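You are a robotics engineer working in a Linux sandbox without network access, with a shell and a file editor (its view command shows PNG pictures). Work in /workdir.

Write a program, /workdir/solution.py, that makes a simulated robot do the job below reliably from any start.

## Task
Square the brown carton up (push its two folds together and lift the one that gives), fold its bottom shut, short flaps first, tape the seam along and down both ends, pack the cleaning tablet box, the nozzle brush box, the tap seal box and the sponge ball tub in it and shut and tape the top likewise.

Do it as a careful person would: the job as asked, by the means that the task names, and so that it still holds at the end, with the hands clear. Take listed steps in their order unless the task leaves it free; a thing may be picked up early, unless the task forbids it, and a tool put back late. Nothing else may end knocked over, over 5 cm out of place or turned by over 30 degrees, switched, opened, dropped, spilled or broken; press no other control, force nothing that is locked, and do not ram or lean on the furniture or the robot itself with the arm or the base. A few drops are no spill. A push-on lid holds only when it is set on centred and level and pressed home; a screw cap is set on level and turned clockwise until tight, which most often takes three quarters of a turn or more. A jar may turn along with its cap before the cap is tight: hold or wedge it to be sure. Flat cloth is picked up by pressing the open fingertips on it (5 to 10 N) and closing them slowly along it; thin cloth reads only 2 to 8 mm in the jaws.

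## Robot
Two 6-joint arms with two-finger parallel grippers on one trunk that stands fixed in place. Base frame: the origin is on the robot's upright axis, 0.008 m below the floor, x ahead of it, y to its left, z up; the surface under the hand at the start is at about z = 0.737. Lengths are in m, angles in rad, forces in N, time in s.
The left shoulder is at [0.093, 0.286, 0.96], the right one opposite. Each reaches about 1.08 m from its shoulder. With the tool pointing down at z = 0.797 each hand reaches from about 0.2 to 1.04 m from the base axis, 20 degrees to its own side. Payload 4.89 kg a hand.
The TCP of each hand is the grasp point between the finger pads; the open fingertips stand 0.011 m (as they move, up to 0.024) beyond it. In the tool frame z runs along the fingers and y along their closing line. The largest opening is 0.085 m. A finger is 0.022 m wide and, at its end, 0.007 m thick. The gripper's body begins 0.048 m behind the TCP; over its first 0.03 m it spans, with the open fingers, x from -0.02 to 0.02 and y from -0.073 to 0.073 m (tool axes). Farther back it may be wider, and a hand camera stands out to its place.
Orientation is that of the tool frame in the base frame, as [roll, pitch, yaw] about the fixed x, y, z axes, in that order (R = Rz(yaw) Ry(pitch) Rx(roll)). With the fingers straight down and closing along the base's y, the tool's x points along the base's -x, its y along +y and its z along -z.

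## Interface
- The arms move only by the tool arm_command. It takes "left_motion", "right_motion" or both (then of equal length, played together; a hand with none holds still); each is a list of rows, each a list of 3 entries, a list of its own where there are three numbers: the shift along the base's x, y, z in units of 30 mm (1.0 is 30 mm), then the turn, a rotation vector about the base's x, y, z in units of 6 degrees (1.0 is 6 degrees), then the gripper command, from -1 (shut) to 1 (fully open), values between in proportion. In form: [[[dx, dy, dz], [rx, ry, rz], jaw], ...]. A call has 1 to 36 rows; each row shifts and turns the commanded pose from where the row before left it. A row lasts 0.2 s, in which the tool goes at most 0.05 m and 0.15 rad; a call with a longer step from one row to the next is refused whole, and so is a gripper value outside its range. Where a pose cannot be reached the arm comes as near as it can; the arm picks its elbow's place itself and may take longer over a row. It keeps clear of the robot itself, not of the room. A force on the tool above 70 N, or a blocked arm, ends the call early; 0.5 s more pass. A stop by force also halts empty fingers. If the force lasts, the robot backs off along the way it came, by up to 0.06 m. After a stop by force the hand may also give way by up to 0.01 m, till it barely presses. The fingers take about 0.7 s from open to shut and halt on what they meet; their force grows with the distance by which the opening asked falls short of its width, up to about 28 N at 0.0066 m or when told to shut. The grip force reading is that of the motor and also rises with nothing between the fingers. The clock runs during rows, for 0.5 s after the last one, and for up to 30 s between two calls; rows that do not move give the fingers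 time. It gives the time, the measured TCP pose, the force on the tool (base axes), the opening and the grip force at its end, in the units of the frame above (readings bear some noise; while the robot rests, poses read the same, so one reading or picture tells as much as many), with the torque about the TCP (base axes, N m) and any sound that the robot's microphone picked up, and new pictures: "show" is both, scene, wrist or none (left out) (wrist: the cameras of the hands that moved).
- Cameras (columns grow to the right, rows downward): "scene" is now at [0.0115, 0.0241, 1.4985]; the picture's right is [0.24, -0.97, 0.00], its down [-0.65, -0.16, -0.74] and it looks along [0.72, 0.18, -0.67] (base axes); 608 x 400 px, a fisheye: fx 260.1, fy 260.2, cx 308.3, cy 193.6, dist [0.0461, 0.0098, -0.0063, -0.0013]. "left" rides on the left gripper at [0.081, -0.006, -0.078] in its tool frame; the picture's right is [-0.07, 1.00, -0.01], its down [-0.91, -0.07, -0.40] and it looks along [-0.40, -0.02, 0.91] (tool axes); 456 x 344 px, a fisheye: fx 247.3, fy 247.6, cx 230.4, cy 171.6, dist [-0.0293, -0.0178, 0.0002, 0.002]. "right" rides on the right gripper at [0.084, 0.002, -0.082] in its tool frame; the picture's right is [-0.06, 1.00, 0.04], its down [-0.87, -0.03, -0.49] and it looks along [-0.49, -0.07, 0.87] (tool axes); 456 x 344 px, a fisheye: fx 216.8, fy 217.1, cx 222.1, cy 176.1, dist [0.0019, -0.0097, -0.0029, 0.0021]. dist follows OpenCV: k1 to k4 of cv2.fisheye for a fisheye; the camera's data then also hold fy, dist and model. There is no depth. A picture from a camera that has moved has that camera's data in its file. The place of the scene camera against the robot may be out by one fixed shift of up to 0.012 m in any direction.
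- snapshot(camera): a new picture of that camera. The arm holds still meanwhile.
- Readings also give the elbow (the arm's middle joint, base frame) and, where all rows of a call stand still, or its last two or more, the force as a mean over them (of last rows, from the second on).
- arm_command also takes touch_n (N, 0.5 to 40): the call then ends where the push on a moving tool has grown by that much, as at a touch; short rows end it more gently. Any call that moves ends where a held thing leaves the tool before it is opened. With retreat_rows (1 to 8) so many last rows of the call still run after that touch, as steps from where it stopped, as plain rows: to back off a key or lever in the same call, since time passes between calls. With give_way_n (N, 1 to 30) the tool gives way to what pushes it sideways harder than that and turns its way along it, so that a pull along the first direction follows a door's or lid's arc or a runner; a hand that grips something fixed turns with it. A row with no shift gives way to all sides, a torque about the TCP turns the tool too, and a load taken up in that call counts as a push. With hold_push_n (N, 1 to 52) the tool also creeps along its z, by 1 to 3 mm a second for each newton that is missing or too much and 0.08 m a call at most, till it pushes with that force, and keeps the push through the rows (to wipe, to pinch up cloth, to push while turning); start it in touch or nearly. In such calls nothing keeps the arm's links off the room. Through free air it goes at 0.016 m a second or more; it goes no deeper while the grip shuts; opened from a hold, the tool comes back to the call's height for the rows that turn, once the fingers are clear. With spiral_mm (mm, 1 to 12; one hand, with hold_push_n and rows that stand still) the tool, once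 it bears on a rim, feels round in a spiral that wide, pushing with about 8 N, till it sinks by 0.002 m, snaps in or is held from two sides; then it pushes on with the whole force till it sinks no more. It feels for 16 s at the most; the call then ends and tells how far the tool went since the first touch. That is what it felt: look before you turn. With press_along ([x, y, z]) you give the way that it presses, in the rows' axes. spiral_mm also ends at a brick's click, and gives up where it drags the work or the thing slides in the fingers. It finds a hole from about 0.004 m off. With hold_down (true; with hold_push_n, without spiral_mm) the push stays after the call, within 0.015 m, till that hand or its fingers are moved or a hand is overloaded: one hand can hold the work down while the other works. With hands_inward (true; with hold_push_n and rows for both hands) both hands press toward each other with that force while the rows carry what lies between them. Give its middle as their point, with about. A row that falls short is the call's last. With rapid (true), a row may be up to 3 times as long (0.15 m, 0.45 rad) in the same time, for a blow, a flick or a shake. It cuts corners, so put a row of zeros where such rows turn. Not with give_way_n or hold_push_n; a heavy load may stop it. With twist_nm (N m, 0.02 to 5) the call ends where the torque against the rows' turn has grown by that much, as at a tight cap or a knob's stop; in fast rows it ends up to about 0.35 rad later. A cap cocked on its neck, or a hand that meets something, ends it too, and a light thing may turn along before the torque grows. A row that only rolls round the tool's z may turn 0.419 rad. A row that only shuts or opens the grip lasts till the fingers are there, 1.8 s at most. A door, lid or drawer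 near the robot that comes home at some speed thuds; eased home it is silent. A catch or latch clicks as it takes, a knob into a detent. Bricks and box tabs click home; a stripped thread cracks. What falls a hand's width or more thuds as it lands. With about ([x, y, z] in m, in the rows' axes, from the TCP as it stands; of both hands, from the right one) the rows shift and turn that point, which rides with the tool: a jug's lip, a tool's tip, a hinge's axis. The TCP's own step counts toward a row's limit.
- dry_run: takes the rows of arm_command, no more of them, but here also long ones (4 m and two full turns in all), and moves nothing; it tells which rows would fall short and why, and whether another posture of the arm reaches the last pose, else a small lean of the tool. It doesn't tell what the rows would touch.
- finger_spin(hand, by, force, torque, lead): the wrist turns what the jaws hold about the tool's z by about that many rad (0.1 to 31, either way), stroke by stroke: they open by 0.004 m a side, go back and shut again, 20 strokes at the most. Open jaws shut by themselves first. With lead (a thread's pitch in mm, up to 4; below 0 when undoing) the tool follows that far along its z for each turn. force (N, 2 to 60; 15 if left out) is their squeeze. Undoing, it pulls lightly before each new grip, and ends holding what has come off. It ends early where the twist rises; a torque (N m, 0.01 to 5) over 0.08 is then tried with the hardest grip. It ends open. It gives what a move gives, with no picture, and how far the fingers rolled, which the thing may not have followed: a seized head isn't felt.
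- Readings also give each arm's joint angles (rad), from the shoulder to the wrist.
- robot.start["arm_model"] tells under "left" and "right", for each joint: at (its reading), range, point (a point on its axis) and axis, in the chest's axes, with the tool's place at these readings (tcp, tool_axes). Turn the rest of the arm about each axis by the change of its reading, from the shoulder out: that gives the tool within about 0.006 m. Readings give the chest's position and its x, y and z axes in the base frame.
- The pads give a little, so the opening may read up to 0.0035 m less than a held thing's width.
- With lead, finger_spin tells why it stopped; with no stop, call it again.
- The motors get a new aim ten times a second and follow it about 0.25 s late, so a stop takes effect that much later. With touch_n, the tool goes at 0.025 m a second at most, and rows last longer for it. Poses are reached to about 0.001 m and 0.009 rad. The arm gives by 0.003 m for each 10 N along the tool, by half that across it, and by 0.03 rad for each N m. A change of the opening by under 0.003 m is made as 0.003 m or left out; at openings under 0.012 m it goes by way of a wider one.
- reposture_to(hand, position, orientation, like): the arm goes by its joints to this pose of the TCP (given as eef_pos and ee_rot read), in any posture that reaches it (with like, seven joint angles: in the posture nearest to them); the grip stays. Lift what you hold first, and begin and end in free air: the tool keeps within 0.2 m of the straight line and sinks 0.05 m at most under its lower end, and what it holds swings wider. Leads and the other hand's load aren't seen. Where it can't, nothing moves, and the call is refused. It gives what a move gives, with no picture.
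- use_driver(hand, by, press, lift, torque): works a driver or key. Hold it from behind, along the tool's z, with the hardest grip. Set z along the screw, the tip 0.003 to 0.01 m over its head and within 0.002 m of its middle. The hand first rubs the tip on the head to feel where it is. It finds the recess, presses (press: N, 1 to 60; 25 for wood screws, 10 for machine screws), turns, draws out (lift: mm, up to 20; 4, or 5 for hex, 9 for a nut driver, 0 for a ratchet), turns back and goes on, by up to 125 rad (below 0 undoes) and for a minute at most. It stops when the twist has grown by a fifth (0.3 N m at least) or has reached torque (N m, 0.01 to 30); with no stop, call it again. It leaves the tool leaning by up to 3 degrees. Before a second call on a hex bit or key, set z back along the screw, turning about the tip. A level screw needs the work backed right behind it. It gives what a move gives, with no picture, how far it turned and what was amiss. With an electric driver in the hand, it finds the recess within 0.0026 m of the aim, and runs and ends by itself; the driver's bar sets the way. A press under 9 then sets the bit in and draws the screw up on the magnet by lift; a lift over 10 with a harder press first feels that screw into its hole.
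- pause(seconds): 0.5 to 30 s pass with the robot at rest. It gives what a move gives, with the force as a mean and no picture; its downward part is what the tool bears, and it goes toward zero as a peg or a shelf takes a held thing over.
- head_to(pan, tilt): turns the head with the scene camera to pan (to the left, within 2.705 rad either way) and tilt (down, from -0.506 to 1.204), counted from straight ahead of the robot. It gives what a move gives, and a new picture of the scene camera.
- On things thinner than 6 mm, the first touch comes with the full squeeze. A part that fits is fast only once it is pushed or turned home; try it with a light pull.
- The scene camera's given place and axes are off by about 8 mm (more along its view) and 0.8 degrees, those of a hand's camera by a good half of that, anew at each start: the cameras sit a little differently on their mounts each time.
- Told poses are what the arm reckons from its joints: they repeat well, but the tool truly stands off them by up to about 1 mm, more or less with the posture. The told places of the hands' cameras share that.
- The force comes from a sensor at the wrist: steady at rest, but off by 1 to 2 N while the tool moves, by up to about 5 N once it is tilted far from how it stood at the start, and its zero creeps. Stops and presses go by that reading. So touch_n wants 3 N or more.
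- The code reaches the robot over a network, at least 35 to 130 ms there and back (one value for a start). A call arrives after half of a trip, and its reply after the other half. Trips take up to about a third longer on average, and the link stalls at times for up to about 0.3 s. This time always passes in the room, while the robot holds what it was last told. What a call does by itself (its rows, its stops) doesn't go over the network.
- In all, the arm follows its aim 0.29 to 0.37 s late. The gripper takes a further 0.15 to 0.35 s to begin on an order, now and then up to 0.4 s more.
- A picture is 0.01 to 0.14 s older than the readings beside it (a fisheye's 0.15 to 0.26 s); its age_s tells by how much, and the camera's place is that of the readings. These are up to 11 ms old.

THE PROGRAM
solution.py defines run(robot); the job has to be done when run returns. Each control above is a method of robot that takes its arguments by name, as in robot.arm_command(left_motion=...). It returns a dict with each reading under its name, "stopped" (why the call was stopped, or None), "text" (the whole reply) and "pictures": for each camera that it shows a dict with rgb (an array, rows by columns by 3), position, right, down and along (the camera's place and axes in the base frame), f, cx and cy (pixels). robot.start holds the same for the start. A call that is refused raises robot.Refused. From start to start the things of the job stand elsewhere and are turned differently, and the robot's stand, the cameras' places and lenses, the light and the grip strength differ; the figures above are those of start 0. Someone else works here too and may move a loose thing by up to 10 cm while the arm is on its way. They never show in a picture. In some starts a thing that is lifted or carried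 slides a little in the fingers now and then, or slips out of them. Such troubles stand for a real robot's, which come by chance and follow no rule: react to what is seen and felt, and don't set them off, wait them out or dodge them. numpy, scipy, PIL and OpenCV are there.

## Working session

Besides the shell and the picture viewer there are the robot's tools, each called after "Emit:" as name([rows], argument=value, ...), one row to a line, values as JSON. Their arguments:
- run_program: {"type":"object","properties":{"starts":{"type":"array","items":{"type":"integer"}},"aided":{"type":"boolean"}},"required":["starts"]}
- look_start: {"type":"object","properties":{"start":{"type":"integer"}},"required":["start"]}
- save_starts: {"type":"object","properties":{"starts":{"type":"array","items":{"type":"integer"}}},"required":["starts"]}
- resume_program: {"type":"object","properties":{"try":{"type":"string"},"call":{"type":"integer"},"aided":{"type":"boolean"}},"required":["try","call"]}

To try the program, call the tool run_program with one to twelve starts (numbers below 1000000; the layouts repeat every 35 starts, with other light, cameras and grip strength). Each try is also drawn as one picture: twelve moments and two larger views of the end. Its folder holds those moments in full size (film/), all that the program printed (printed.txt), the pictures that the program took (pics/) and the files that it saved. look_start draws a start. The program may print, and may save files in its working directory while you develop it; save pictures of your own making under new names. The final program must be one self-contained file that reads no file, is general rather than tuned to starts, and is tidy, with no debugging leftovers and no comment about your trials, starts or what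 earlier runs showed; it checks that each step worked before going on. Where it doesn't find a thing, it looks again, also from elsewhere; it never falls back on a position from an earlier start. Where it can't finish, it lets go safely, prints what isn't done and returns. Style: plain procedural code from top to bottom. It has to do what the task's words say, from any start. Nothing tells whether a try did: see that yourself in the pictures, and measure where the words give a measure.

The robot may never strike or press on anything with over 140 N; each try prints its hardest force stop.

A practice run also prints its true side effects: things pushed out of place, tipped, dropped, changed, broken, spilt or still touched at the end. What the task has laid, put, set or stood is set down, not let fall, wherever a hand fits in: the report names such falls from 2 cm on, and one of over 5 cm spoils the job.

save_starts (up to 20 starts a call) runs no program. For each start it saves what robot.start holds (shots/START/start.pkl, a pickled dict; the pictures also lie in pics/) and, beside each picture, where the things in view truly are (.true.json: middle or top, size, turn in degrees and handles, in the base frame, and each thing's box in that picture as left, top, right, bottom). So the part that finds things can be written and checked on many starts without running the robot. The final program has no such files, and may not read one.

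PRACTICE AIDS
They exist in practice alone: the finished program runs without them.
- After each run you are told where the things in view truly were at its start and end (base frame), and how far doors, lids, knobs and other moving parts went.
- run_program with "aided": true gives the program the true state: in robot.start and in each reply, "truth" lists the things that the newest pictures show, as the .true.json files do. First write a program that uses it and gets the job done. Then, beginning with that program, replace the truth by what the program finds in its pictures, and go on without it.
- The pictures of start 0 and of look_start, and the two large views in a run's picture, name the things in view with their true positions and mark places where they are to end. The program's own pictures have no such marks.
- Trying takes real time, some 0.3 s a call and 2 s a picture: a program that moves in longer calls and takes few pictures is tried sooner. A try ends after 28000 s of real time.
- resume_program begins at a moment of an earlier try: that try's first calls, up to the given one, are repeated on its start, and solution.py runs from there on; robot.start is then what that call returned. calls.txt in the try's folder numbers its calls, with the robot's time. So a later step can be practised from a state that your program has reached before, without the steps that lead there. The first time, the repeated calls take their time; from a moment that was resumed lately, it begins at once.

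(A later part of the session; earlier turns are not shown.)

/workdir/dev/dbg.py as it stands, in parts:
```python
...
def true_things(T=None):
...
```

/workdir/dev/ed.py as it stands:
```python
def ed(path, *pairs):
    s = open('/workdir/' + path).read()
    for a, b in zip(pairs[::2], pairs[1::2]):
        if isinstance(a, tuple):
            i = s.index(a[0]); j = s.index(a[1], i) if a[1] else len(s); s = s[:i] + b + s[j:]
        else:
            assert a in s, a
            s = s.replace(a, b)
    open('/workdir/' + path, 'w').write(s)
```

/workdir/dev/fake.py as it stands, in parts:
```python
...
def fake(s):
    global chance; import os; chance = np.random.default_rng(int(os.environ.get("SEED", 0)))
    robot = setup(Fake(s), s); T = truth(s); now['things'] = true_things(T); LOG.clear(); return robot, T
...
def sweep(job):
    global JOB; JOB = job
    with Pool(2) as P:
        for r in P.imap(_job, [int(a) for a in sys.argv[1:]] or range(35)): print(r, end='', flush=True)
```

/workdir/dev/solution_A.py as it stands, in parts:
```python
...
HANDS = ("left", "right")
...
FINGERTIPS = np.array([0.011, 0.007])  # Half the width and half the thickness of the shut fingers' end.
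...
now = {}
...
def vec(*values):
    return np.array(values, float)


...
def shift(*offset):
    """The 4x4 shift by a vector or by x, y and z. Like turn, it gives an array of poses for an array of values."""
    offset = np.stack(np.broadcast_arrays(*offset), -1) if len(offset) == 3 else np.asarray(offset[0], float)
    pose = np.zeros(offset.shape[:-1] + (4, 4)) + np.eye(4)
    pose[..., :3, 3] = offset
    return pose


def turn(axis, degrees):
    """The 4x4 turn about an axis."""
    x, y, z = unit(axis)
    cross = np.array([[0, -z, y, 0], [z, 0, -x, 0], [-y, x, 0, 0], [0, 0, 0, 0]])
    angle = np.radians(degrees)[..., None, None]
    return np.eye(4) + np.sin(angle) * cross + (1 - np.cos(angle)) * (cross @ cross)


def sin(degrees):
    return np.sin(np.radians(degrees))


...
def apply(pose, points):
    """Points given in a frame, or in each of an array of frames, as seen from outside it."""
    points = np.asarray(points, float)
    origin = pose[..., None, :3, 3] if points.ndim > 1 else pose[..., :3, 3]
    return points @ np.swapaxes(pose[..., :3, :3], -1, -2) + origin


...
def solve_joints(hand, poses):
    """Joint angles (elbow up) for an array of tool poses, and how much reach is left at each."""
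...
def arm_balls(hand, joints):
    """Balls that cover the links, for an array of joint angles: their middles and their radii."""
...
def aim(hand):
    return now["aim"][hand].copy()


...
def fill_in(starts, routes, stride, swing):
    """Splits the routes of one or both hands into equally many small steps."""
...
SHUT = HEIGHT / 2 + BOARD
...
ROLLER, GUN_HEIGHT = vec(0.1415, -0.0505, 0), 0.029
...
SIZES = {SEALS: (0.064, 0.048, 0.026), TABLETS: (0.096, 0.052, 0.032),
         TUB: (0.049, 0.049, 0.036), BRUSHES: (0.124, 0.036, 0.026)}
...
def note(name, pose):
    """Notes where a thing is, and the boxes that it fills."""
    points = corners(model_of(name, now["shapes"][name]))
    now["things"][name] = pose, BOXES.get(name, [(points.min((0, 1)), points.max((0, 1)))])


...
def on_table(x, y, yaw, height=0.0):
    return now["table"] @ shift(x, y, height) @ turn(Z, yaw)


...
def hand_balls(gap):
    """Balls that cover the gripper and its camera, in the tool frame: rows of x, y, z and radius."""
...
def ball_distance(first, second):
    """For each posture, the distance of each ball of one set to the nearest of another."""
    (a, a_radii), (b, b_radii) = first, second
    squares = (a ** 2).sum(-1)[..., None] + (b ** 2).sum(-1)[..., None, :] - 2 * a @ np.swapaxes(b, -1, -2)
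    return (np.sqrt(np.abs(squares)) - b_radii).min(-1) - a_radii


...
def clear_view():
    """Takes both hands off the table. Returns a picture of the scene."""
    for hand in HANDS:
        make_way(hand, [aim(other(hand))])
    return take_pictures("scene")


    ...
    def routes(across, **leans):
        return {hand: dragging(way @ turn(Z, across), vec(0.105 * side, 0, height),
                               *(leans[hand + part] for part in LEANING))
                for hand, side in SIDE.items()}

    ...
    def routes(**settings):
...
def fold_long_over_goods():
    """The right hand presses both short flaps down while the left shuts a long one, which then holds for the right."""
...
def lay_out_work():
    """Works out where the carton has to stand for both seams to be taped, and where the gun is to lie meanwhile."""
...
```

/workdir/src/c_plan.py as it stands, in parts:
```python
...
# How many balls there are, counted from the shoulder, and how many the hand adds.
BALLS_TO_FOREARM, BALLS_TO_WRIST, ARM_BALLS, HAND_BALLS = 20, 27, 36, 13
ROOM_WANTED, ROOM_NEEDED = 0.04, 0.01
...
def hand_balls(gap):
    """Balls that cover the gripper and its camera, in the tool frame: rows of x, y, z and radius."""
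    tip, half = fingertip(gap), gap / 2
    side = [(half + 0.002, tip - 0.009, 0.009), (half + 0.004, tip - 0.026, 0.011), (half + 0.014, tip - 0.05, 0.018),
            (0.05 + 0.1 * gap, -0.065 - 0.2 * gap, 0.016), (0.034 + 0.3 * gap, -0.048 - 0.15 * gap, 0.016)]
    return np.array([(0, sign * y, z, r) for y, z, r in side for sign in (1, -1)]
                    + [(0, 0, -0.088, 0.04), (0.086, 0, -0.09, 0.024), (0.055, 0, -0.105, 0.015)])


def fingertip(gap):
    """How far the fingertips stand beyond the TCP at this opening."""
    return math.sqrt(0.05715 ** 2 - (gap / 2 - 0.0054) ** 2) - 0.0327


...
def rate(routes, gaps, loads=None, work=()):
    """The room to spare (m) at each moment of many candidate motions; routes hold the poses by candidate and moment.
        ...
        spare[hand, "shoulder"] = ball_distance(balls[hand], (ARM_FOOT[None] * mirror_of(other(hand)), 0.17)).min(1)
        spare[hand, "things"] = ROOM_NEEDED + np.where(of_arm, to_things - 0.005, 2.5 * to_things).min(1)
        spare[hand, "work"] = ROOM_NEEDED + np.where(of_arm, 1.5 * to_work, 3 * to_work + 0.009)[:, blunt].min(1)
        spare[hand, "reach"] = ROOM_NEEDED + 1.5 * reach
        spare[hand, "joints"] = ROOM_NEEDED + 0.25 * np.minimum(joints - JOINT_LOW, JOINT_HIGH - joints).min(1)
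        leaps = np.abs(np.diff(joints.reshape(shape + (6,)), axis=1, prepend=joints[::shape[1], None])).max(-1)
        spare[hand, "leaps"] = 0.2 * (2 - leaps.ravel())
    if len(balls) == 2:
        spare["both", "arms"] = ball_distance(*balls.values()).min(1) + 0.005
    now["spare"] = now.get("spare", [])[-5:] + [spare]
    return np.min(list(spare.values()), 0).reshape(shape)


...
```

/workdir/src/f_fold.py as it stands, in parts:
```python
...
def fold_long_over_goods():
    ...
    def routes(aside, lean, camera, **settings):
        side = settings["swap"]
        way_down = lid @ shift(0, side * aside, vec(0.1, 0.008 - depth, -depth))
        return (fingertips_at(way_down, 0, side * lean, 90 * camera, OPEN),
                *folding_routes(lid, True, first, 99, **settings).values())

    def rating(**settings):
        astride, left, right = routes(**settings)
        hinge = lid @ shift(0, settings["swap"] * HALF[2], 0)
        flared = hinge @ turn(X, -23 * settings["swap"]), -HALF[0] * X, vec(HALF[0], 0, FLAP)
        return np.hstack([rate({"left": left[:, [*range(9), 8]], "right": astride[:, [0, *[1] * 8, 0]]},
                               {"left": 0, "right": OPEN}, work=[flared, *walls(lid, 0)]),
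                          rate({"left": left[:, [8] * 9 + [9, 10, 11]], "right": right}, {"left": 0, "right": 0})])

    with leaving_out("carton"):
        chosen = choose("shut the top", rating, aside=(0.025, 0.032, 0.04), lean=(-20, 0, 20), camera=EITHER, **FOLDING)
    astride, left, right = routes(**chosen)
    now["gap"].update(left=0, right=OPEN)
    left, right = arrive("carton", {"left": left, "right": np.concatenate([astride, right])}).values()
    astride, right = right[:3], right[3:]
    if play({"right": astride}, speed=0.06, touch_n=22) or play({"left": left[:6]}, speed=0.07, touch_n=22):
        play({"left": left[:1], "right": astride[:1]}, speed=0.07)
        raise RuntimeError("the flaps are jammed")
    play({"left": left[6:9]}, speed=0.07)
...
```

View /workdir/dev/v.png

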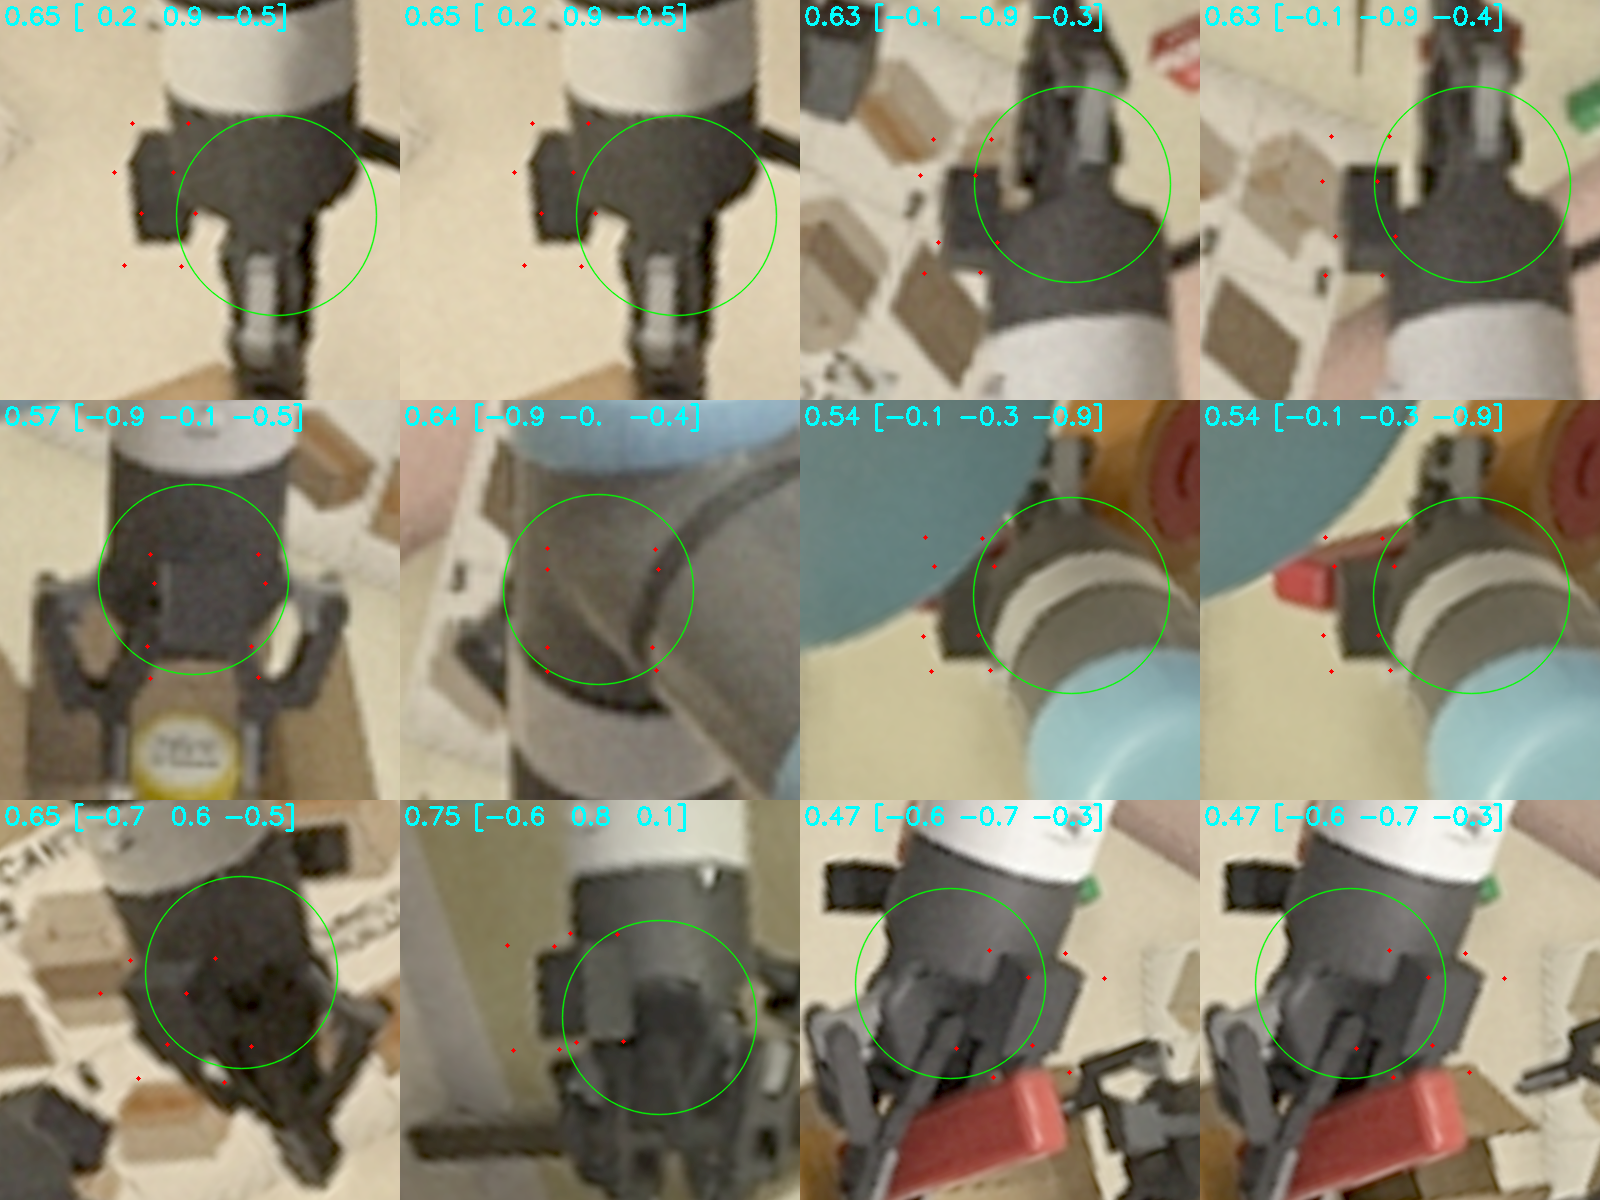

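```bash
cd /workdir && export OMP_NUM_THREADS=1 OPENBLAS_NUM_THREADS=1 && cat dev/fake.py; cat dev/dbg.py; cat dev/off.py
```

```text
exec(open('/workdir/dev/off.py').read())
import sys, io, contextlib, traceback; sys.path.insert(0,'/workdir/dev'); from lay import truth
from multiprocessing import Pool
class Fake:
    Refused = RuntimeError
    def __init__(s, n):
        s.start = pickle.load(open('/workdir/shots/%d/start.pkl' % n, 'rb')); s.o = {k: v for k, v in s.start.items() if k != 'pictures'}; s.o.update(text='', stopped=None); s.rows = 0
        s.P = {}
        for h in HANDS: s.P[h] = shift(s.o[h + '_eef_pos']); s.P[h][:3, :3] = Rotation.from_euler('xyz', s.o[h + '_ee_rot']).as_matrix()
    def put(s, h, like=None):
        q0 = np.delete(like if like is not None else s.o[h + '_joint angles'], 2)
        q = solve_joints(h, s.P[h][None])[0][0]
        if np.abs(q - q0).max() > .8: print('  JUMP', h, q - q0)
        s.o.update({h + '_eef_pos': s.P[h][:3, 3].tolist(), h + '_ee_rot': Rotation.from_matrix(s.P[h][:3, :3]).as_euler('xyz').tolist(), h + '_joint angles': np.insert(q, 2, 0).tolist()})
    def arm_command(s, **k):
        for h in HANDS:
            for d, r, j in k.get(h + '_motion', []):
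                s.P[h] = stepped(s.P[h], vec(*d) * .03, np.radians(vec(*r) * 6)); s.put(h); s.o[h + '_gripper_width'] = (j + 1) / 2 * OPEN
        s.rows += len(k.get('left_motion') or k.get('right_motion'))
        return dict(s.o)
    def reposture_to(s, hand, position, orientation, like):
        s.P[hand] = shift(position); s.P[hand][:3, :3] = Rotation.from_euler('xyz', orientation).as_matrix(); s.put(hand, like); return dict(s.o)
    def pause(s, **k): return dict(s.o)
def fake(s):
    global chance; import os; chance = np.random.default_rng(int(os.environ.get("SEED", 0)))
    robot = setup(Fake(s), s); T = truth(s); now['things'] = true_things(T); LOG.clear(); return robot, T
def _job(s):
    buf = io.StringIO(); t = time.time()
    with contextlib.redirect_stdout(buf):
        try: JOB(*fake(s), s)
        except RuntimeError as e: print('  FAIL', e, [f.name + ':%d' % f.lineno for f in traceback.extract_tb(e.__traceback__)][1:])
    return '%2d %s (%.0fs)\n' % (s, ' '.join('%d' % (1000 * min(m, .04)) for w, m in LOG), time.time() - t) + buf.getvalue()
def sweep(job):
    global JOB; JOB = job
    with Pool(2) as P:
        for r in P.imap(_job, [int(a) for a in sys.argv[1:]] or range(35)): print(r, end='', flush=True)

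# ---------------------------------------------------------------- development helpers
import pickle, time, re
np.set_printoptions(precision=4, suppress=True, linewidth=200)
TRUTH = {}
LOG = []
class Spy:
    def __init__(s, r):
        s.r = r; s.start = r.start; s.Refused = r.Refused; s.n = 0; s.note(r.start)
    def note(s, o):
        for t in o.get('truth') or []:
            TRUTH[t['name'].replace('brown carton ', '')] = dict(t, n=s.n)
    def __getattr__(s, k):
        f = getattr(s.r, k)
        def g(**kw):
            o = f(**kw); s.n += 1; s.note(o); now['heard'] = now.get('heard', '') + ''.join(re.findall('heard:.*', o['text']))
            if o.get('stopped') and 'touch_n' not in kw and 'left the tool' not in o['stopped']: print('  [%d] STOP' % s.n, o['stopped'])
            ex = [l for l in o['text'].split('\n') if l and not l.startswith(('clock', 'left_', 'right_', 'chest', 'head', 'left joints', 'right joints', 'taken', 'stops so far', 'stopped', 'hardest'))]
            ex = [l for l in ex if set(l.replace(',', '').split()) not in ({'heard:', 'rip'}, {'heard:', 'snap'})]
            if ex and VERBOSE: print('  [%d]' % s.n, ex)
            if k == 'pause' and kw['seconds'] > 1 and 'K' in now and 'pictures' in o: st('paused'); snap('scene'); angles()
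            return o
        return g
VERBOSE = True
def st(tag='', *hands):
    K = now.get('K', np.eye(4)); R = K[:3, :3]
    f = lambda v, n: ' '.join('%.*f' % (n, x) for x in v)
    print('[%d]' % now['robot'].n, tag, *['%s p(%s) e(%s) F(%s) w%.1f' % (h[0].upper(), f((inverse(K) @ measured(h))[:3, 3] * 1000, 0), f((measured(h)[:3, 3] - aim(h)[:3, 3]) @ R * 1000, 0), f(force(h) @ R, 1), opening(h) * 1000) for h in hands or HANDS])
def snap(*cams):
    for c in cams: o = now['robot'].snapshot(camera=c)
    return o['pictures'][c]
def angles():
    n = now['robot'].n
    print('     ', *['%s%s=%.0f' % (k[0], k.split()[1][0].upper(), t['now']) for k, t in sorted(TRUTH.items(), key=lambda kv: kv[0].split()[::-1]) if 'now' in t and t['n'] == n])
def go(h, *poses, **kw):
    return play({h: list(poses)}, **kw)
_play = play
def play(routes, *a, **kw):
    if 'table' in now:
        steps = fill_in(now['aim'], {h: routes.get(h, [aim(h)]) for h in HANDS}, 0.03, 0.1); B = {}; msg = []
        for h in HANDS:
            P = np.array(steps[h]); q, left = solve_joints(h, P)
            m, r = B[h] = body_balls(h, P, q, now['gap'][h], now['load'][h])
            if h not in routes: continue
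            v = dict(part=(box_distance(m, now['table'], PARTITION_LOW, PARTITION_HIGH) - r).min(), wall=(box_distance(m, *furniture()[2]) - r).min(), body=min((box_distance(m, *b) - r).min() for b in furniture()[3:]), reach=left.min(), lim=np.minimum(q - JOINT_LOW, JOINT_HIGH - q).min() / 10, sing=np.abs(q[:, 4]).min() / 10,
                     tab=(box_distance(m, now['table'], vec(0, 0, -.04), vec(.8, .84, 0)) - r)[:, r > 0.012].min() + 0.01)
            msg += ['%s %s %.3f' % (h, k, x) for k, x in v.items() if x < dict(tab=0, lim=0, reach=0).get(k, .008)]
        d = (np.linalg.norm(B['left'][0][:, :, None] - B['right'][0][:, None], axis=-1) - B['left'][1][:, None] - B['right'][1]).min()
        if d < 0.012: msg.append('arms %.3f' % d)
        if msg and now['robot'].n > 8: print('  [%d] model:' % (now['robot'].n + 1), msg, sys._getframe(1).f_code.co_name, sys._getframe(1).f_lineno)
        if now['robot'].n > 8 and any(('part -' in m or 'wall -' in m or 'arms -' in m) and float(m.split()[-1]) < -.006 for m in msg): raise RuntimeError('model')
    why = _play(routes, *a, **kw)
    if 'leant' in now['reading']['text'] and STRICT: snap('scene'); raise RuntimeError('stop')
    return why
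STRICT = True
def setup(robot, s=None):
    robot = Spy(robot); begin(robot)
    if s is not None:
        t = TABLES[str(s % 35)]; now['table'] = shift(t[:3]) @ turn(Z, math.degrees(t[3]))
    return robot
def flat_frame(s):
    top, yaw = INSIDE[str(s % 35)]
    K = shift(top) @ turn(Z, yaw) @ shift(0, 0.0445, 0); K[2, 3] = now['table'][2, 3]
    return K
def tipped(point, z, xh, gap):
    return frame(vec(*point), z, xh) @ shift(0, 0, -fingertip(gap))
def lean(d, deg):
    return -Z * math.cos(math.radians(deg)) - unit(d) * math.sin(math.radians(deg))
TABLES = {'0': [0.3971, -0.1174, 0.737, -0.574], '1': [0.1795, -0.1913, 0.732, -0.7181], '2': [0.2553, -0.1841, 0.723, -0.5247], '3': [0.3803, -0.1112, 0.723, -0.5769], '4': [0.2602, -0.2275, 0.723, -0.7255], '5': [0.2716, -0.1065, 0.737, -0.1473], '6': [0.2298, -0.1985, 0.725, -0.9491], '7': [0.2277, -0.2143, 0.724, -0.8893], '8': [0.2347, -0.1251, 0.734, -0.753], '9': [0.1938, -0.213, 0.737, -0.763], '10': [0.286, -0.0743, 0.739, -0.0461], '11': [0.2152, -0.1882, 0.723, -0.9996], '12': [0.3216, -0.1723, 0.734, -0.6546], '13': [0.2105, -0.2098, 0.727, -1.0269], '14': [0.2708, -0.2571, 0.74, -0.7073], '15': [0.2171, -0.1781, 0.724, -0.8871], '16': [0.2946, -0.2062, 0.731, -0.8476], '17': [0.1966, -0.2346, 0.728, -0.9862], '18': [0.1642, -0.2398, 0.74, -0.9989], '19': [0.1874, -0.1153, 0.731, -0.728], '20': [0.2144, -0.2405, 0.725, -0.9378], '21': [0.2177, -0.1769, 0.724, -0.8218], '22': [0.2377, -0.3778, 0.728, -0.5292], '23': [0.2472, -0.2716, 0.723, -0.7588], '24': [0.2862, -0.1772, 0.732, -0.6731], '25': [0.2233, -0.2108, 0.728, -0.9422], '26': [0.3267, -0.1929, 0.736, -0.7019], '27': [0.2134, -0.2583, 0.724, -0.6861], '28': [0.2189, -0.1739, 0.732, -0.8191], '29': [0.2813, -0.0659, 0.726, -0.5448], '30': [0.2963, -0.2706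, 0.733, -0.6729], '31': [0.2404, -0.2447, 0.731, -0.73], '32': [0.2506, -0.1781, 0.735, -0.8418], '33': [0.167, -0.163, 0.723, -0.6902], '34': [0.2711, -0.2069, 0.734, -0.5443]}
INSIDE = {'0': ([0.724, 0.173, 0.816], -110.0), '1': ([0.545, 0.128, 0.81], -125.0), '2': ([0.699, 0.149, 0.802], -122.0), '3': ([0.704, 0.207, 0.801], -124.0), '4': ([0.669, 0.006, 0.801], -151.0), '5': ([0.588, 0.356, 0.816], -111.0), '6': ([0.709, -0.024, 0.803], -164.0), '7': ([0.745, -0.065, 0.802], -144.0), '8': ([0.646, 0.09, 0.813], -108.0), '9': ([0.604, 0.047, 0.816], -134.0), '10': ([0.436, 0.393, 0.817], -93.0), '11': ([0.736, -0.106, 0.801], -163.0), '12': ([0.686, 0.042, 0.812], -76.0), '13': ([0.664, -0.068, 0.806], -159.0), '14': ([0.676, 0.048, 0.818], -142.0), '15': ([0.622, 0.045, 0.803], -123.0), '16': ([0.73, 0.002, 0.81], -166.0), '17': ([0.634, -0.158, 0.807], -64.0), '18': ([0.636, -0.143, 0.818], -130.0), '19': ([0.628, 0.194, 0.809], -108.0), '20': ([0.583, -0.052, 0.804], -131.0), '21': ([0.671, 0.03, 0.802], -133.0), '22': ([0.518, -0.078, 0.807], -117.0), '23': ([0.705, -0.044, 0.801], -126.0), '24': ([0.661, 0.12, 0.811], -133.0), '25': ([0.687, -0.034, 0.807], -143.0), '26': ([0.707, 0.083, 0.815], -132.0), '27': ([0.547, -0.086, 0.802], -44.0), '28': ([0.683, 0.03, 0.81], -132.0), '29': ([0.63, 0.285, 0.805], -134.0), '30': ([0.668, 0.016, 0.812], -129.0), '31': ([0.592, -0.001, 0.81], -113.0), '32': ([0.698, 0.077, 0.814], -143.0), '33': ([0.67, 0.084, 0.801], 180.0), '34': ([0.637, 0.14, 0.813], -115.0)}
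GUNS = {'0': ([0.659, -0.168, 0.766], -2.0), '1': ([0.412, -0.263, 0.761], 18.0), '2': ([0.504, -0.163, 0.752], -22.0), '3': ([0.583, -0.136, 0.752], 18.0), '4': ([0.57, -0.328, 0.752], -7.0), '5': ([0.501, 0.025, 0.766], -57.0), '6': ([0.408, -0.291, 0.754], -56.0), '7': ([0.464, -0.308, 0.753], -54.0), '8': ([0.522, -0.249, 0.763], -69.0), '9': ([0.4, -0.286, 0.766], 9.0), '10': ([0.469, 0.046, 0.768], -31.0), '11': ([0.455, -0.377, 0.752], -33.0), '12': ([0.6, -0.266, 0.763], -25.0), '13': ([0.462, -0.371, 0.756], -25.0), '14': ([0.501, -0.317, 0.769], -1.0), '15': ([0.486, -0.338, 0.753], 4.0), '16': ([0.544, -0.27, 0.76], -67.0), '17': ([0.456, -0.294, 0.757], -93.0), '18': ([0.434, -0.408, 0.769], -47.0), '19': ([0.463, -0.197, 0.76], 33.0), '20': ([0.477, -0.411, 0.754], -35.0), '21': ([0.439, -0.276, 0.753], -41.0), '22': ([0.48, -0.425, 0.757], -30.0), '23': ([0.537, -0.362, 0.752], -51.0), '24': ([0.477, -0.25, 0.761], 11.0), '25': ([0.408, -0.338, 0.757], -54.0), '26': ([0.532, -0.207, 0.765], -34.0), '27': ([0.472, -0.358, 0.753], -50.0), '28': ([0.483, -0.264, 0.761], -17.0), '29': ([0.546, -0.096, 0.755], -16.0), '30': ([0.488, -0.347, 0.762], 20.0), '31': ([0.497, -0.314, 0.76], -41.0), '32': ([0.475, -0.269, 0.764], -6.0), '33': ([0.378, -0.204, 0.752], -5.0), '34': ([0.546, -0.235, 0.763], 17.0)}
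def true_K():
    """Carton frame (origin on the outer face of the front wall) from the newest truth."""
    n = max(t['n'] for t in TRUTH.values()); T = {k: t for k, t in TRUTH.items() if t['n'] == n and 'pivot' in t}
    th = next((t['now'] if k != 'back wall' else 180 - t['now'] for k, t in T.items() if 'wall' in k), 90)
    c, s = math.cos(math.radians(th)), math.sin(math.radians(th)); d = vec(c, 0, s); o = vec(0, 0, .0035); nr = vec(s, 0, -c)
    M = {'left wall': o - .11 * X + .075 * d - .00175 * nr, 'right wall': o + .11 * X + .075 * d + .00175 * nr, 'back wall': o + .15 * d + .00175 * Z, 'front wall': o / 2}
    a, b = [], []
    for k, t in T.items():
        w = k.split()
        if w[1] == 'wall': a.append(M[k]); b.append(t['centre'])
        else:
            sg = 1 if w[1] == 'top' else -1
            p = M[w[0] + ' wall'] + sg * Y * (.047 if w[0] in ('left', 'right') else .0507)
            ax = np.cross(sg * Y, {'left': nr, 'right': -nr, 'front': Z, 'back': -Z}[w[0]])
            a += [p, p + .1 * ax, p - .1 * ax]; b += [t['pivot'], vec(*t['pivot']) + .1 * vec(*t['axis']), vec(*t['pivot']) - .1 * vec(*t['axis'])]
    a, b = np.array(a), np.array(b)
    K = np.eye(4); K[:3, :3] = Rotation.align_vectors(b - b.mean(0), a - a.mean(0))[0].as_matrix(); K[:3, 3] = b.mean(0) - K[:3, :3] @ a.mean(0)
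    e = np.abs(apply(K, a) - b).max()
    if e > .003: print('true_K resid', e)
    return K, th
def table_of(s):
    t = TABLES[str(s % 35)]; return shift(t[:3]) @ turn(Z, math.degrees(t[3])) @ shift(0, -.01, 0)
_search = search; QUIET = .028
import sys
_rate_log = []
def search(rating, **ranges):
    t = time.time(); p, m = _search(rating, **ranges); now['spare'] = []
    f = sys._getframe(1)
    while f.f_code.co_name in ('choose', 'plan_move', 'plan_slide'): f = f.f_back
    what = f.f_code.co_name + ' ' + str(f.f_locals.get('name', ''))[:3]
    v = rating(**{k: np.array([[v]]) for k, v in p.items()}); LOG.append((what, m))
    if m < QUIET: print('  plan %s %.3f@%d/%d' % (what, m, v.argmin(), v.size), fmt(p) if len(p) < 11 else '', '|', ' '.join('%d%s.%s=%.3f@%d' % (i, k[0][0], k[1], v.min(), v.argmin()) for i, sp in enumerate(now['spare']) for k, v in sp.items() if m - 1e-4 < v.min() < m + .004))
    return p, m
def fmt(p): return ' '.join('%s=%.*f' % (k.replace('left_', 'l').replace('right_', 'r')[:5], 2 if abs(v) < 1 else 0, v) for k, v in p.items())
def true_things(T=None):
    out = {}
    for k, t in (T or TRUTH).items():
        if 'size' in t and 'centre' in t and k != 'brown carton':
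            P = shift(t['centre']) @ turn(Z, t['yaw']); h = vec(*t['size']) / 2
            if 'gun' in k: out['gun'] = (P, BOXES["gun"])
            else: out[k] = (P, [(-h, h)])
    out.setdefault('carton leaflet', (now['table'], [(vec(.44, .1, 0), vec(.7, .72, .27))]))
    return out
_fw = find_way
def dump(name, **extra):
    pickle.dump((dict({k: v for k, v in now.items() if k not in ('robot', 'spare')}, reading={k: v for k, v in now['reading'].items() if k != 'pictures'}), extra), open(name, 'wb'))
def find_way(hand, start, goal, boxes, margin, n):
    t = time.time(); c = _fw(hand, start, goal, boxes, margin, n)
    if c is None and margin < .03 or time.time() - t > 8:
        r = clearance(hand, np.array([start, goal]), boxes, standing_balls(other(hand)))
        print('  way', hand, margin, c and len(c), '%.1fs' % (time.time() - t), start.round(2), goal.round(2), r.min(1).round(3), r.argmin(1))
        if c is None: dump('way.pkl', args=(hand, start, goal, boxes, margin))
    return c
def mark(name, **extra):
    now['reading'] = now['robot'].pause(seconds=.5); dump(name + '.pkl', **extra); print('MARK', name, 'clock', now['reading']['clock'])
def restore(robot):
    import base64, zlib
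    robot = setup(robot); n, extra = pickle.loads(zlib.decompress(base64.b64decode(STATE))); n.pop('reading'); now.update(n); return robot, extra
import glob
for f in sorted(glob.glob('/workdir/src/[a-z]_*.py')) + ['/workdir/dev/dbg.py']: exec(compile(open(f).read(), f, 'exec'))
import json
def load_pic(f):
    p = json.load(open(f[:-4] + '.json')); p = {k: np.array(v) if isinstance(v, list) else v for k, v in p.items()}; p['rgb'] = cv2.imread(f)[..., ::-1].copy(); return p
```

```bash
cd /workdir && export OMP_NUM_THREADS=1 OPENBLAS_NUM_THREADS=1 && cat > dev/t12.py <<'EOF'
# fold_long_over_goods alone; true gap between the hands with the block as corner points
exec(open('/workdir/dev/fake.py').read())
import os
QUIET=0; STRICT=False
def see(name,*a): pass
def fine(h, P):
    b = np.vstack([hand_balls(now['gap'][h])[:11], [(.079, 0, -.097, .02), (.055, 0, -.108, .008)], [(-.054, y, z, 0) for y in (-.017, 0, .017) for z in (-.081, -.098, -.116)]])
    m, r = arm_balls(h, solve_joints(h, P)[0]); return np.concatenate([m, apply(P, b[:, :3])], 1), np.r_[r, b[:, 3]]
_p = play; OUT = []
def play(routes, *a, **k):
    if sys._getframe(1).f_code.co_name == 'fold_long_over_goods':
        S = fill_in(now['aim'], {h: routes.get(h, [aim(h)]) for h in HANDS}, .005, .03); B = [fine(h, np.array(S[h])) for h in HANDS]
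        d = ball_distance(*B); OUT.append('%d(%d,%d)' % (1000 * d.min(), d.min(0).argmin(), ball_distance(*B[::-1]).min(0).argmin()))
    return _p(routes, *a, **k)
_c = choose
def choose(what, *a, **k):
    p = _c(what, *a, **k)
    if what == 'shut the top': OUT.append('%.3f ' % LOG[-1][1] + fmt(p) + ' |')
    return p
def job(robot,T,s):
    TT=true_things(T); now['things']={}; now['doubt']=0; OUT.clear()
    L=T.get('carton leaflet'); note('leaflet',shift(*L['centre'][:2],now['table'][2,3])@turn(Z,L['yaw']+90)@shift(-.098,0,0) if L else on_table(.47,.42,0))
    for g in GOODS: note(g, TT[g][0])
    lay_out_work(); note('gun', on_table(*now["gun's rest"], GUN_HEIGHT))
    for g in GOODS: now['things'].pop(g); now['packed'][g] = SIZES[g][2]
    clear_view()
    now['shapes']['carton'] = vec(90, 90, 90, 90, 90, 66, 66, -21, -21); note('carton', now['stand'] @ shift(0, 0, SHUT) @ turn(X, 90))
    fold_long_over_goods(); print(*OUT)
sweep(job)
EOF
python3 dev/t12.py 11 20 23 13 15 33 0 22 2>&1 | grep -v 's)$' | cut -c1-260
```

```text
multiprocessing.pool.RemoteTraceback: 
"""
Traceback (most recent call last):
  File "<string>", line 30, in _job
  File "/workdir/dev/t12.py", line 26, in job
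    clear_view()
    ~~~~~~~~~~^^
  File "/workdir/src/c_view.py", line 116, in clear_view
    return take_pictures("scene")
  File "/workdir/src/c_see.py", line 18, in take_pictures
    return [prepared(camera, now["robot"].snapshot(camera=camera)["pictures"][camera]) for camera in cameras]
                             ^^^^^^^^^^^^^^^^^^^^^
  File "/workdir/dev/dbg.py", line 14, in __getattr__
    f = getattr(s.r, k)
AttributeError: 'Fake' object has no attribute 'snapshot'
"""

The above exception was the direct cause of the following exception:

Traceback (most recent call last):
  File "/workdir/dev/t12.py", line 29, in <module>
    sweep(job)
    ~~~~~^^^^^
  File "<string>", line 36, in sweep
AttributeError: 'Fake' object has no attribute 'snapshot'
```

```bash
cd /workdir && export OMP_NUM_THREADS=1 OPENBLAS_NUM_THREADS=1 && sed -i 's/^def see(name,\*a): pass/def see(name,*a): pass\ndef take_pictures(*a): return []/' dev/t12.py && python3 dev/t12.py 11 20 23 13 15 33 0 22 2>&1 | grep -v 's)$' | cut -c1-260 | tail -20
```

```text
0.017 aside=0.04 lean=3 camer=1 swap=1 lx0=15 lx1=23 ly0=-18 ly1=-21 lspin=38 rx0=7 rx1=15 ry0=-9 ry1=13 rspin=58 | 99(42,49) 25(40,51) 1(40,49) 7(40,49) 16(55,52) 17(55,52)
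0.016 aside=0.04 lean=3 camer=1 swap=1 lx0=6 lx1=11 ly0=-12 ly1=-15 lspin=76 rx0=5 rx1=8 ry0=1 ry1=23 rspin=39 | 89(55,49) 27(55,33) 2(46,51) -1(46,49) 14(55,55) 11(55,55)
0.016 aside=0.04 lean=3 camer=1 swap=1 lx0=9 lx1=26 ly0=4 ly1=-22 lspin=54 rx0=4 rx1=24 ry0=-2 ry1=5 rspin=69 | 59(57,54) 17(55,33) 5(40,49) 9(52,49) 19(49,49) 13(52,49)
0.017 aside=0.04 lean=3 camer=1 swap=1 lx0=21 lx1=8 ly0=0.11 ly1=-21 lspin=47 rx0=-3 rx1=9 ry0=0.34 ry1=18 rspin=60 | 69(55,49) 21(40,51) 0(40,49) 4(40,49) 10(55,55) 6(55,55)
0.017 aside=0.04 lean=3 camer=1 swap=1 lx0=2 lx1=19 ly0=-18 ly1=-13 lspin=66 rx0=8 rx1=17 ry0=-14 ry1=17 rspin=33 | 103(55,52) 30(40,51) 2(40,49) 0(46,49) 11(51,55) 5(52,55)
0.017 aside=0.04 lean=3 camer=1 swap=1 lx0=22 lx1=16 ly0=-12 ly1=-23 lspin=56 rx0=34 rx1=19 ry0=-3 ry1=5 rspin=72 | 90(55,49) 28(40,51) 4(40,49) 4(55,50) 5(52,49) 8(52,49)
0.017 aside=0.04 lean=3 camer=1 swap=1 lx0=35 lx1=14 ly0=-4 ly1=-21 lspin=81 rx0=12 rx1=34 ry0=-13 ry1=8 rspin=68 | 81(49,49) 31(49,33) 9(40,49) 1(52,51) 24(36,36) 25(36,36)
0.017 aside=0.04 lean=3 camer=1 swap=1 lx0=19 lx1=22 ly0=-2 ly1=-22 lspin=65 rx0=7 rx1=17 ry0=-5 ry1=19 rspin=17 | 68(55,49) 25(55,33) 7(40,49) 5(52,49) 23(36,36) 25(36,36)
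```

```bash
cd /workdir && export OMP_NUM_THREADS=1 OPENBLAS_NUM_THREADS=1 && python3 - <<'EOF'
exec(open('dev/ed.py').read())
ed('src/c_plan.py',
'''    return np.array([(0, sign * y, z, r) for y, z, r in side for sign in (1, -1)]
                    + [(0, 0, -0.088, 0.04), (0.086, 0, -0.09, 0.024), (0.055, 0, -0.105, 0.015)])
''','''    middle = [(0, -0.088, 0.04), (0.082, -0.094, 0.024), (0.055, -0.105, 0.015), (-0.035, -0.098, 0.029)]
    return np.array([(0, sign * y, z, r) for y, z, r in side for sign in (1, -1)] + [(x, 0, z, r) for x, z, r in middle])
''',
'= 20, 27, 36, 13', '= 20, 27, 36, 14',
'''"""Balls that cover the gripper and its camera, in the tool frame: rows of x, y, z and radius."""''',
'''"""Balls that cover the gripper, its camera and the block opposite, in the tool frame: x, y, z and radius."""''',
'ball_distance(*balls.values()).min(1) + 0.005', 'ball_distance(*balls.values()).min(1)')
ed('src/f_fold.py',
'''        return np.hstack([rate({"left": left[:, [*range(9), 8]], "right": astride[:, [0, *[1] * 8, 0]]},
''','''        holding = shift(0, 0, np.r_[0.12, [0] * 8, 0.03, 0.06, 0.09, 0.12]) @ astride[:, 1:2]
        return np.hstack([rate({"left": left[:, [*range(9), 8, 8, 8, 8]], "right": holding},
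''')
EOF
python3 dev/t12.py 11 20 23 13 15 33 0 22 2>&1 | grep -v 's)$' | cut -c1-260 | tail -20
```

```text
0.011 aside=0.04 lean=14 camer=1 swap=1 lx0=35 lx1=34 ly0=-5 ly1=-25 lspin=49 rx0=7 rx1=15 ry0=-10 ry1=19 rspin=10 | 99(55,49) 45(40,50) 25(40,49) 32(55,49) 23(36,36) 25(36,36)
0.010 aside=0.03 lean=16 camer=1 swap=1 lx0=26 lx1=31 ly0=-3 ly1=-25 lspin=56 rx0=-5 rx1=20 ry0=8 ry1=17 rspin=39 | 90(55,49) 46(40,49) 25(40,49) 30(55,49) 23(36,36) 25(36,36)
0.011 aside=0.04 lean=14 camer=1 swap=1 lx0=26 lx1=35 ly0=8 ly1=-25 lspin=77 rx0=3 rx1=34 ry0=-6 ry1=10 rspin=2 | 73(50,49) 48(40,50) 30(40,49) 33(49,49) 22(36,36) 24(36,36)
0.011 aside=0.04 lean=13 camer=1 swap=1 lx0=15 lx1=33 ly0=2 ly1=-24 lspin=49 rx0=18 rx1=33 ry0=-10 ry1=4 rspin=-13 | 82(56,49) 43(40,50) 23(40,49) 30(55,49) 21(36,36) 23(36,36)
0.010 aside=0.04 lean=15 camer=1 swap=1 lx0=25 lx1=35 ly0=-0.69 ly1=-25 lspin=82 rx0=22 rx1=21 ry0=-13 ry1=11 rspin=56 | 89(49,49) 50(36,52) 32(40,49) 32(49,49) 24(36,36) 26(36,36)
0.011 aside=0.04 lean=13 camer=1 swap=1 lx0=11 lx1=35 ly0=0.71 ly1=-25 lspin=49 rx0=32 rx1=28 ry0=4 ry1=0.52 rspin=48 | 85(55,52) 44(40,50) 24(40,49) 33(55,49) 22(36,36) 24(36,36)
0.010 aside=0.04 lean=15 camer=1 swap=1 lx0=16 lx1=31 ly0=-12 ly1=-25 lspin=44 rx0=5 rx1=28 ry0=-11 ry1=5 rspin=15 | 111(42,49) 46(40,50) 23(40,49) 29(42,41) 21(36,36) 23(36,36)
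0.011 aside=0.04 lean=14 camer=1 swap=1 lx0=0.04 lx1=31 ly0=-13 ly1=-23 lspin=46 rx0=15 rx1=29 ry0=6 ry1=6 rspin=16 | 111(42,49) 48(40,50) 22(40,49) 26(55,49) 21(36,36) 23(36,36)
```

```bash
cd /workdir && export OMP_NUM_THREADS=1 OPENBLAS_NUM_THREADS=1 && python3 - <<'EOF'
exec(open('dev/ed.py').read())
ed('src/c_plan.py',
('    middle = [(0, -0.088, 0.04)', '\n\ndef fingertip'),
'''    return np.array([(0, sign * y, z, r) for y, z, r in side for sign in (1, -1)]
                    + [(0, 0, -0.088, 0.04), (0.082, 0, -0.094, 0.023), (0.055, 0, -0.106, 0.013)]
                    + [(-0.041, y, z, 0.017) for y in (-0.008, 0.008) for z in (-0.09, -0.106)])
''',
'= 20, 27, 36, 14', '= 20, 27, 36, 17')
ed('src/f_fold.py', 'aside=(0.025, 0.032, 0.04)', 'aside=(0.03, 0.04, 0.052)',
'vec(0.1, 0.008 - depth, -depth))', 'vec(0.1, 0.008 - depth, -depth) + FINGERTIPS[0] * sin(abs(lean)))')
EOF
sed -i 's/^QUIET=0;/QUIET=.03;/' dev/t12.py; python3 dev/t12.py 11 20 23 13 15 33 0 22 2>&1 | grep -v -e 's)$' -e lay_out | cut -c1-260 | tail -20
```

```text
  plan fold_long_over_goods  0.025@7/25  | 0r.work=0.025@1 0b.arms=0.025@7 1b.arms=0.025@8
0.025 aside=0.05 lean=1 camer=1 swap=1 lx0=28 lx1=35 ly0=-8 ly1=-25 lspin=77 rx0=21 rx1=22 ry0=-15 ry1=13 rspin=86 | 94(52,49) 41(36,52) 22(40,49) 26(49,49) 24(36,37) 26(36,37)
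  plan fold_long_over_goods  0.024@7/25  | 0r.work=0.025@1 0b.arms=0.024@7 1b.arms=0.024@8
0.024 aside=0.05 lean=2 camer=1 swap=1 lx0=20 lx1=35 ly0=-4 ly1=-25 lspin=73 rx0=10 rx1=15 ry0=-8 ry1=20 rspin=30 | 83(55,49) 40(40,51) 21(40,49) 27(49,49) 24(36,36) 26(36,36)
  plan fold_long_over_goods  0.024@21/25  | 0r.work=0.025@1 0b.arms=0.024@7 1r.room=0.024@8 1b.arms=0.024@8
0.024 aside=0.05 lean=1 camer=1 swap=1 lx0=18 lx1=33 ly0=-7 ly1=-25 lspin=81 rx0=4 rx1=21 ry0=-4 ry1=12 rspin=25 | 89(55,49) 42(36,52) 22(40,49) 25(49,49) 23(36,36) 25(36,36)
  plan fold_long_over_goods  0.024@7/25  | 0r.work=0.026@1 0b.arms=0.024@7 1r.room=0.025@8 1b.arms=0.024@8
0.024 aside=0.05 lean=1 camer=1 swap=1 lx0=21 lx1=34 ly0=-15 ly1=-25 lspin=77 rx0=11 rx1=20 ry0=-10 ry1=22 rspin=15 | 102(55,49) 41(36,52) 21(40,49) 24(49,49) 24(36,36) 26(36,36)
  plan fold_long_over_goods  0.025@1/25  | 0r.work=0.025@1 0b.arms=0.026@7 1b.arms=0.026@8
0.025 aside=0.05 lean=2 camer=1 swap=1 lx0=27 lx1=35 ly0=-16 ly1=-25 lspin=77 rx0=3 rx1=17 ry0=-10 ry1=17 rspin=80 | 107(55,49) 41(36,52) 23(40,49) 26(49,49) 25(36,36) 27(36,36)
  plan fold_long_over_goods  0.025@1/25  | 0r.work=0.025@1 0b.arms=0.025@9 1b.arms=0.025@8
0.025 aside=0.05 lean=2 camer=1 swap=1 lx0=30 lx1=33 ly0=-3 ly1=-25 lspin=76 rx0=25 rx1=26 ry0=-5 ry1=20 rspin=-39 | 88(52,49) 41(40,51) 22(40,49) 25(49,49) 25(36,36) 26(36,36)
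  plan fold_long_over_goods  0.024@1/25  | 0r.work=0.024@1 0b.arms=0.025@7 1b.arms=0.025@8
0.024 aside=0.05 lean=2 camer=1 swap=1 lx0=9 lx1=34 ly0=-4 ly1=-25 lspin=78 rx0=6 rx1=33 ry0=-15 ry1=12 rspin=97 | 81(55,49) 40(52,33) 22(40,49) 26(49,49) 24(36,37) 26(36,37)
  plan fold_long_over_goods  0.024@1/25  | 0r.work=0.024@1 0b.arms=0.025@7 1b.arms=0.025@8
0.024 aside=0.05 lean=2 camer=1 swap=1 lx0=16 lx1=35 ly0=-8 ly1=-25 lspin=83 rx0=15 rx1=8 ry0=-1 ry1=22 rspin=5 | 93(55,49) 43(36,52) 24(40,49) 26(41,49) 24(36,36) 26(36,36)
```

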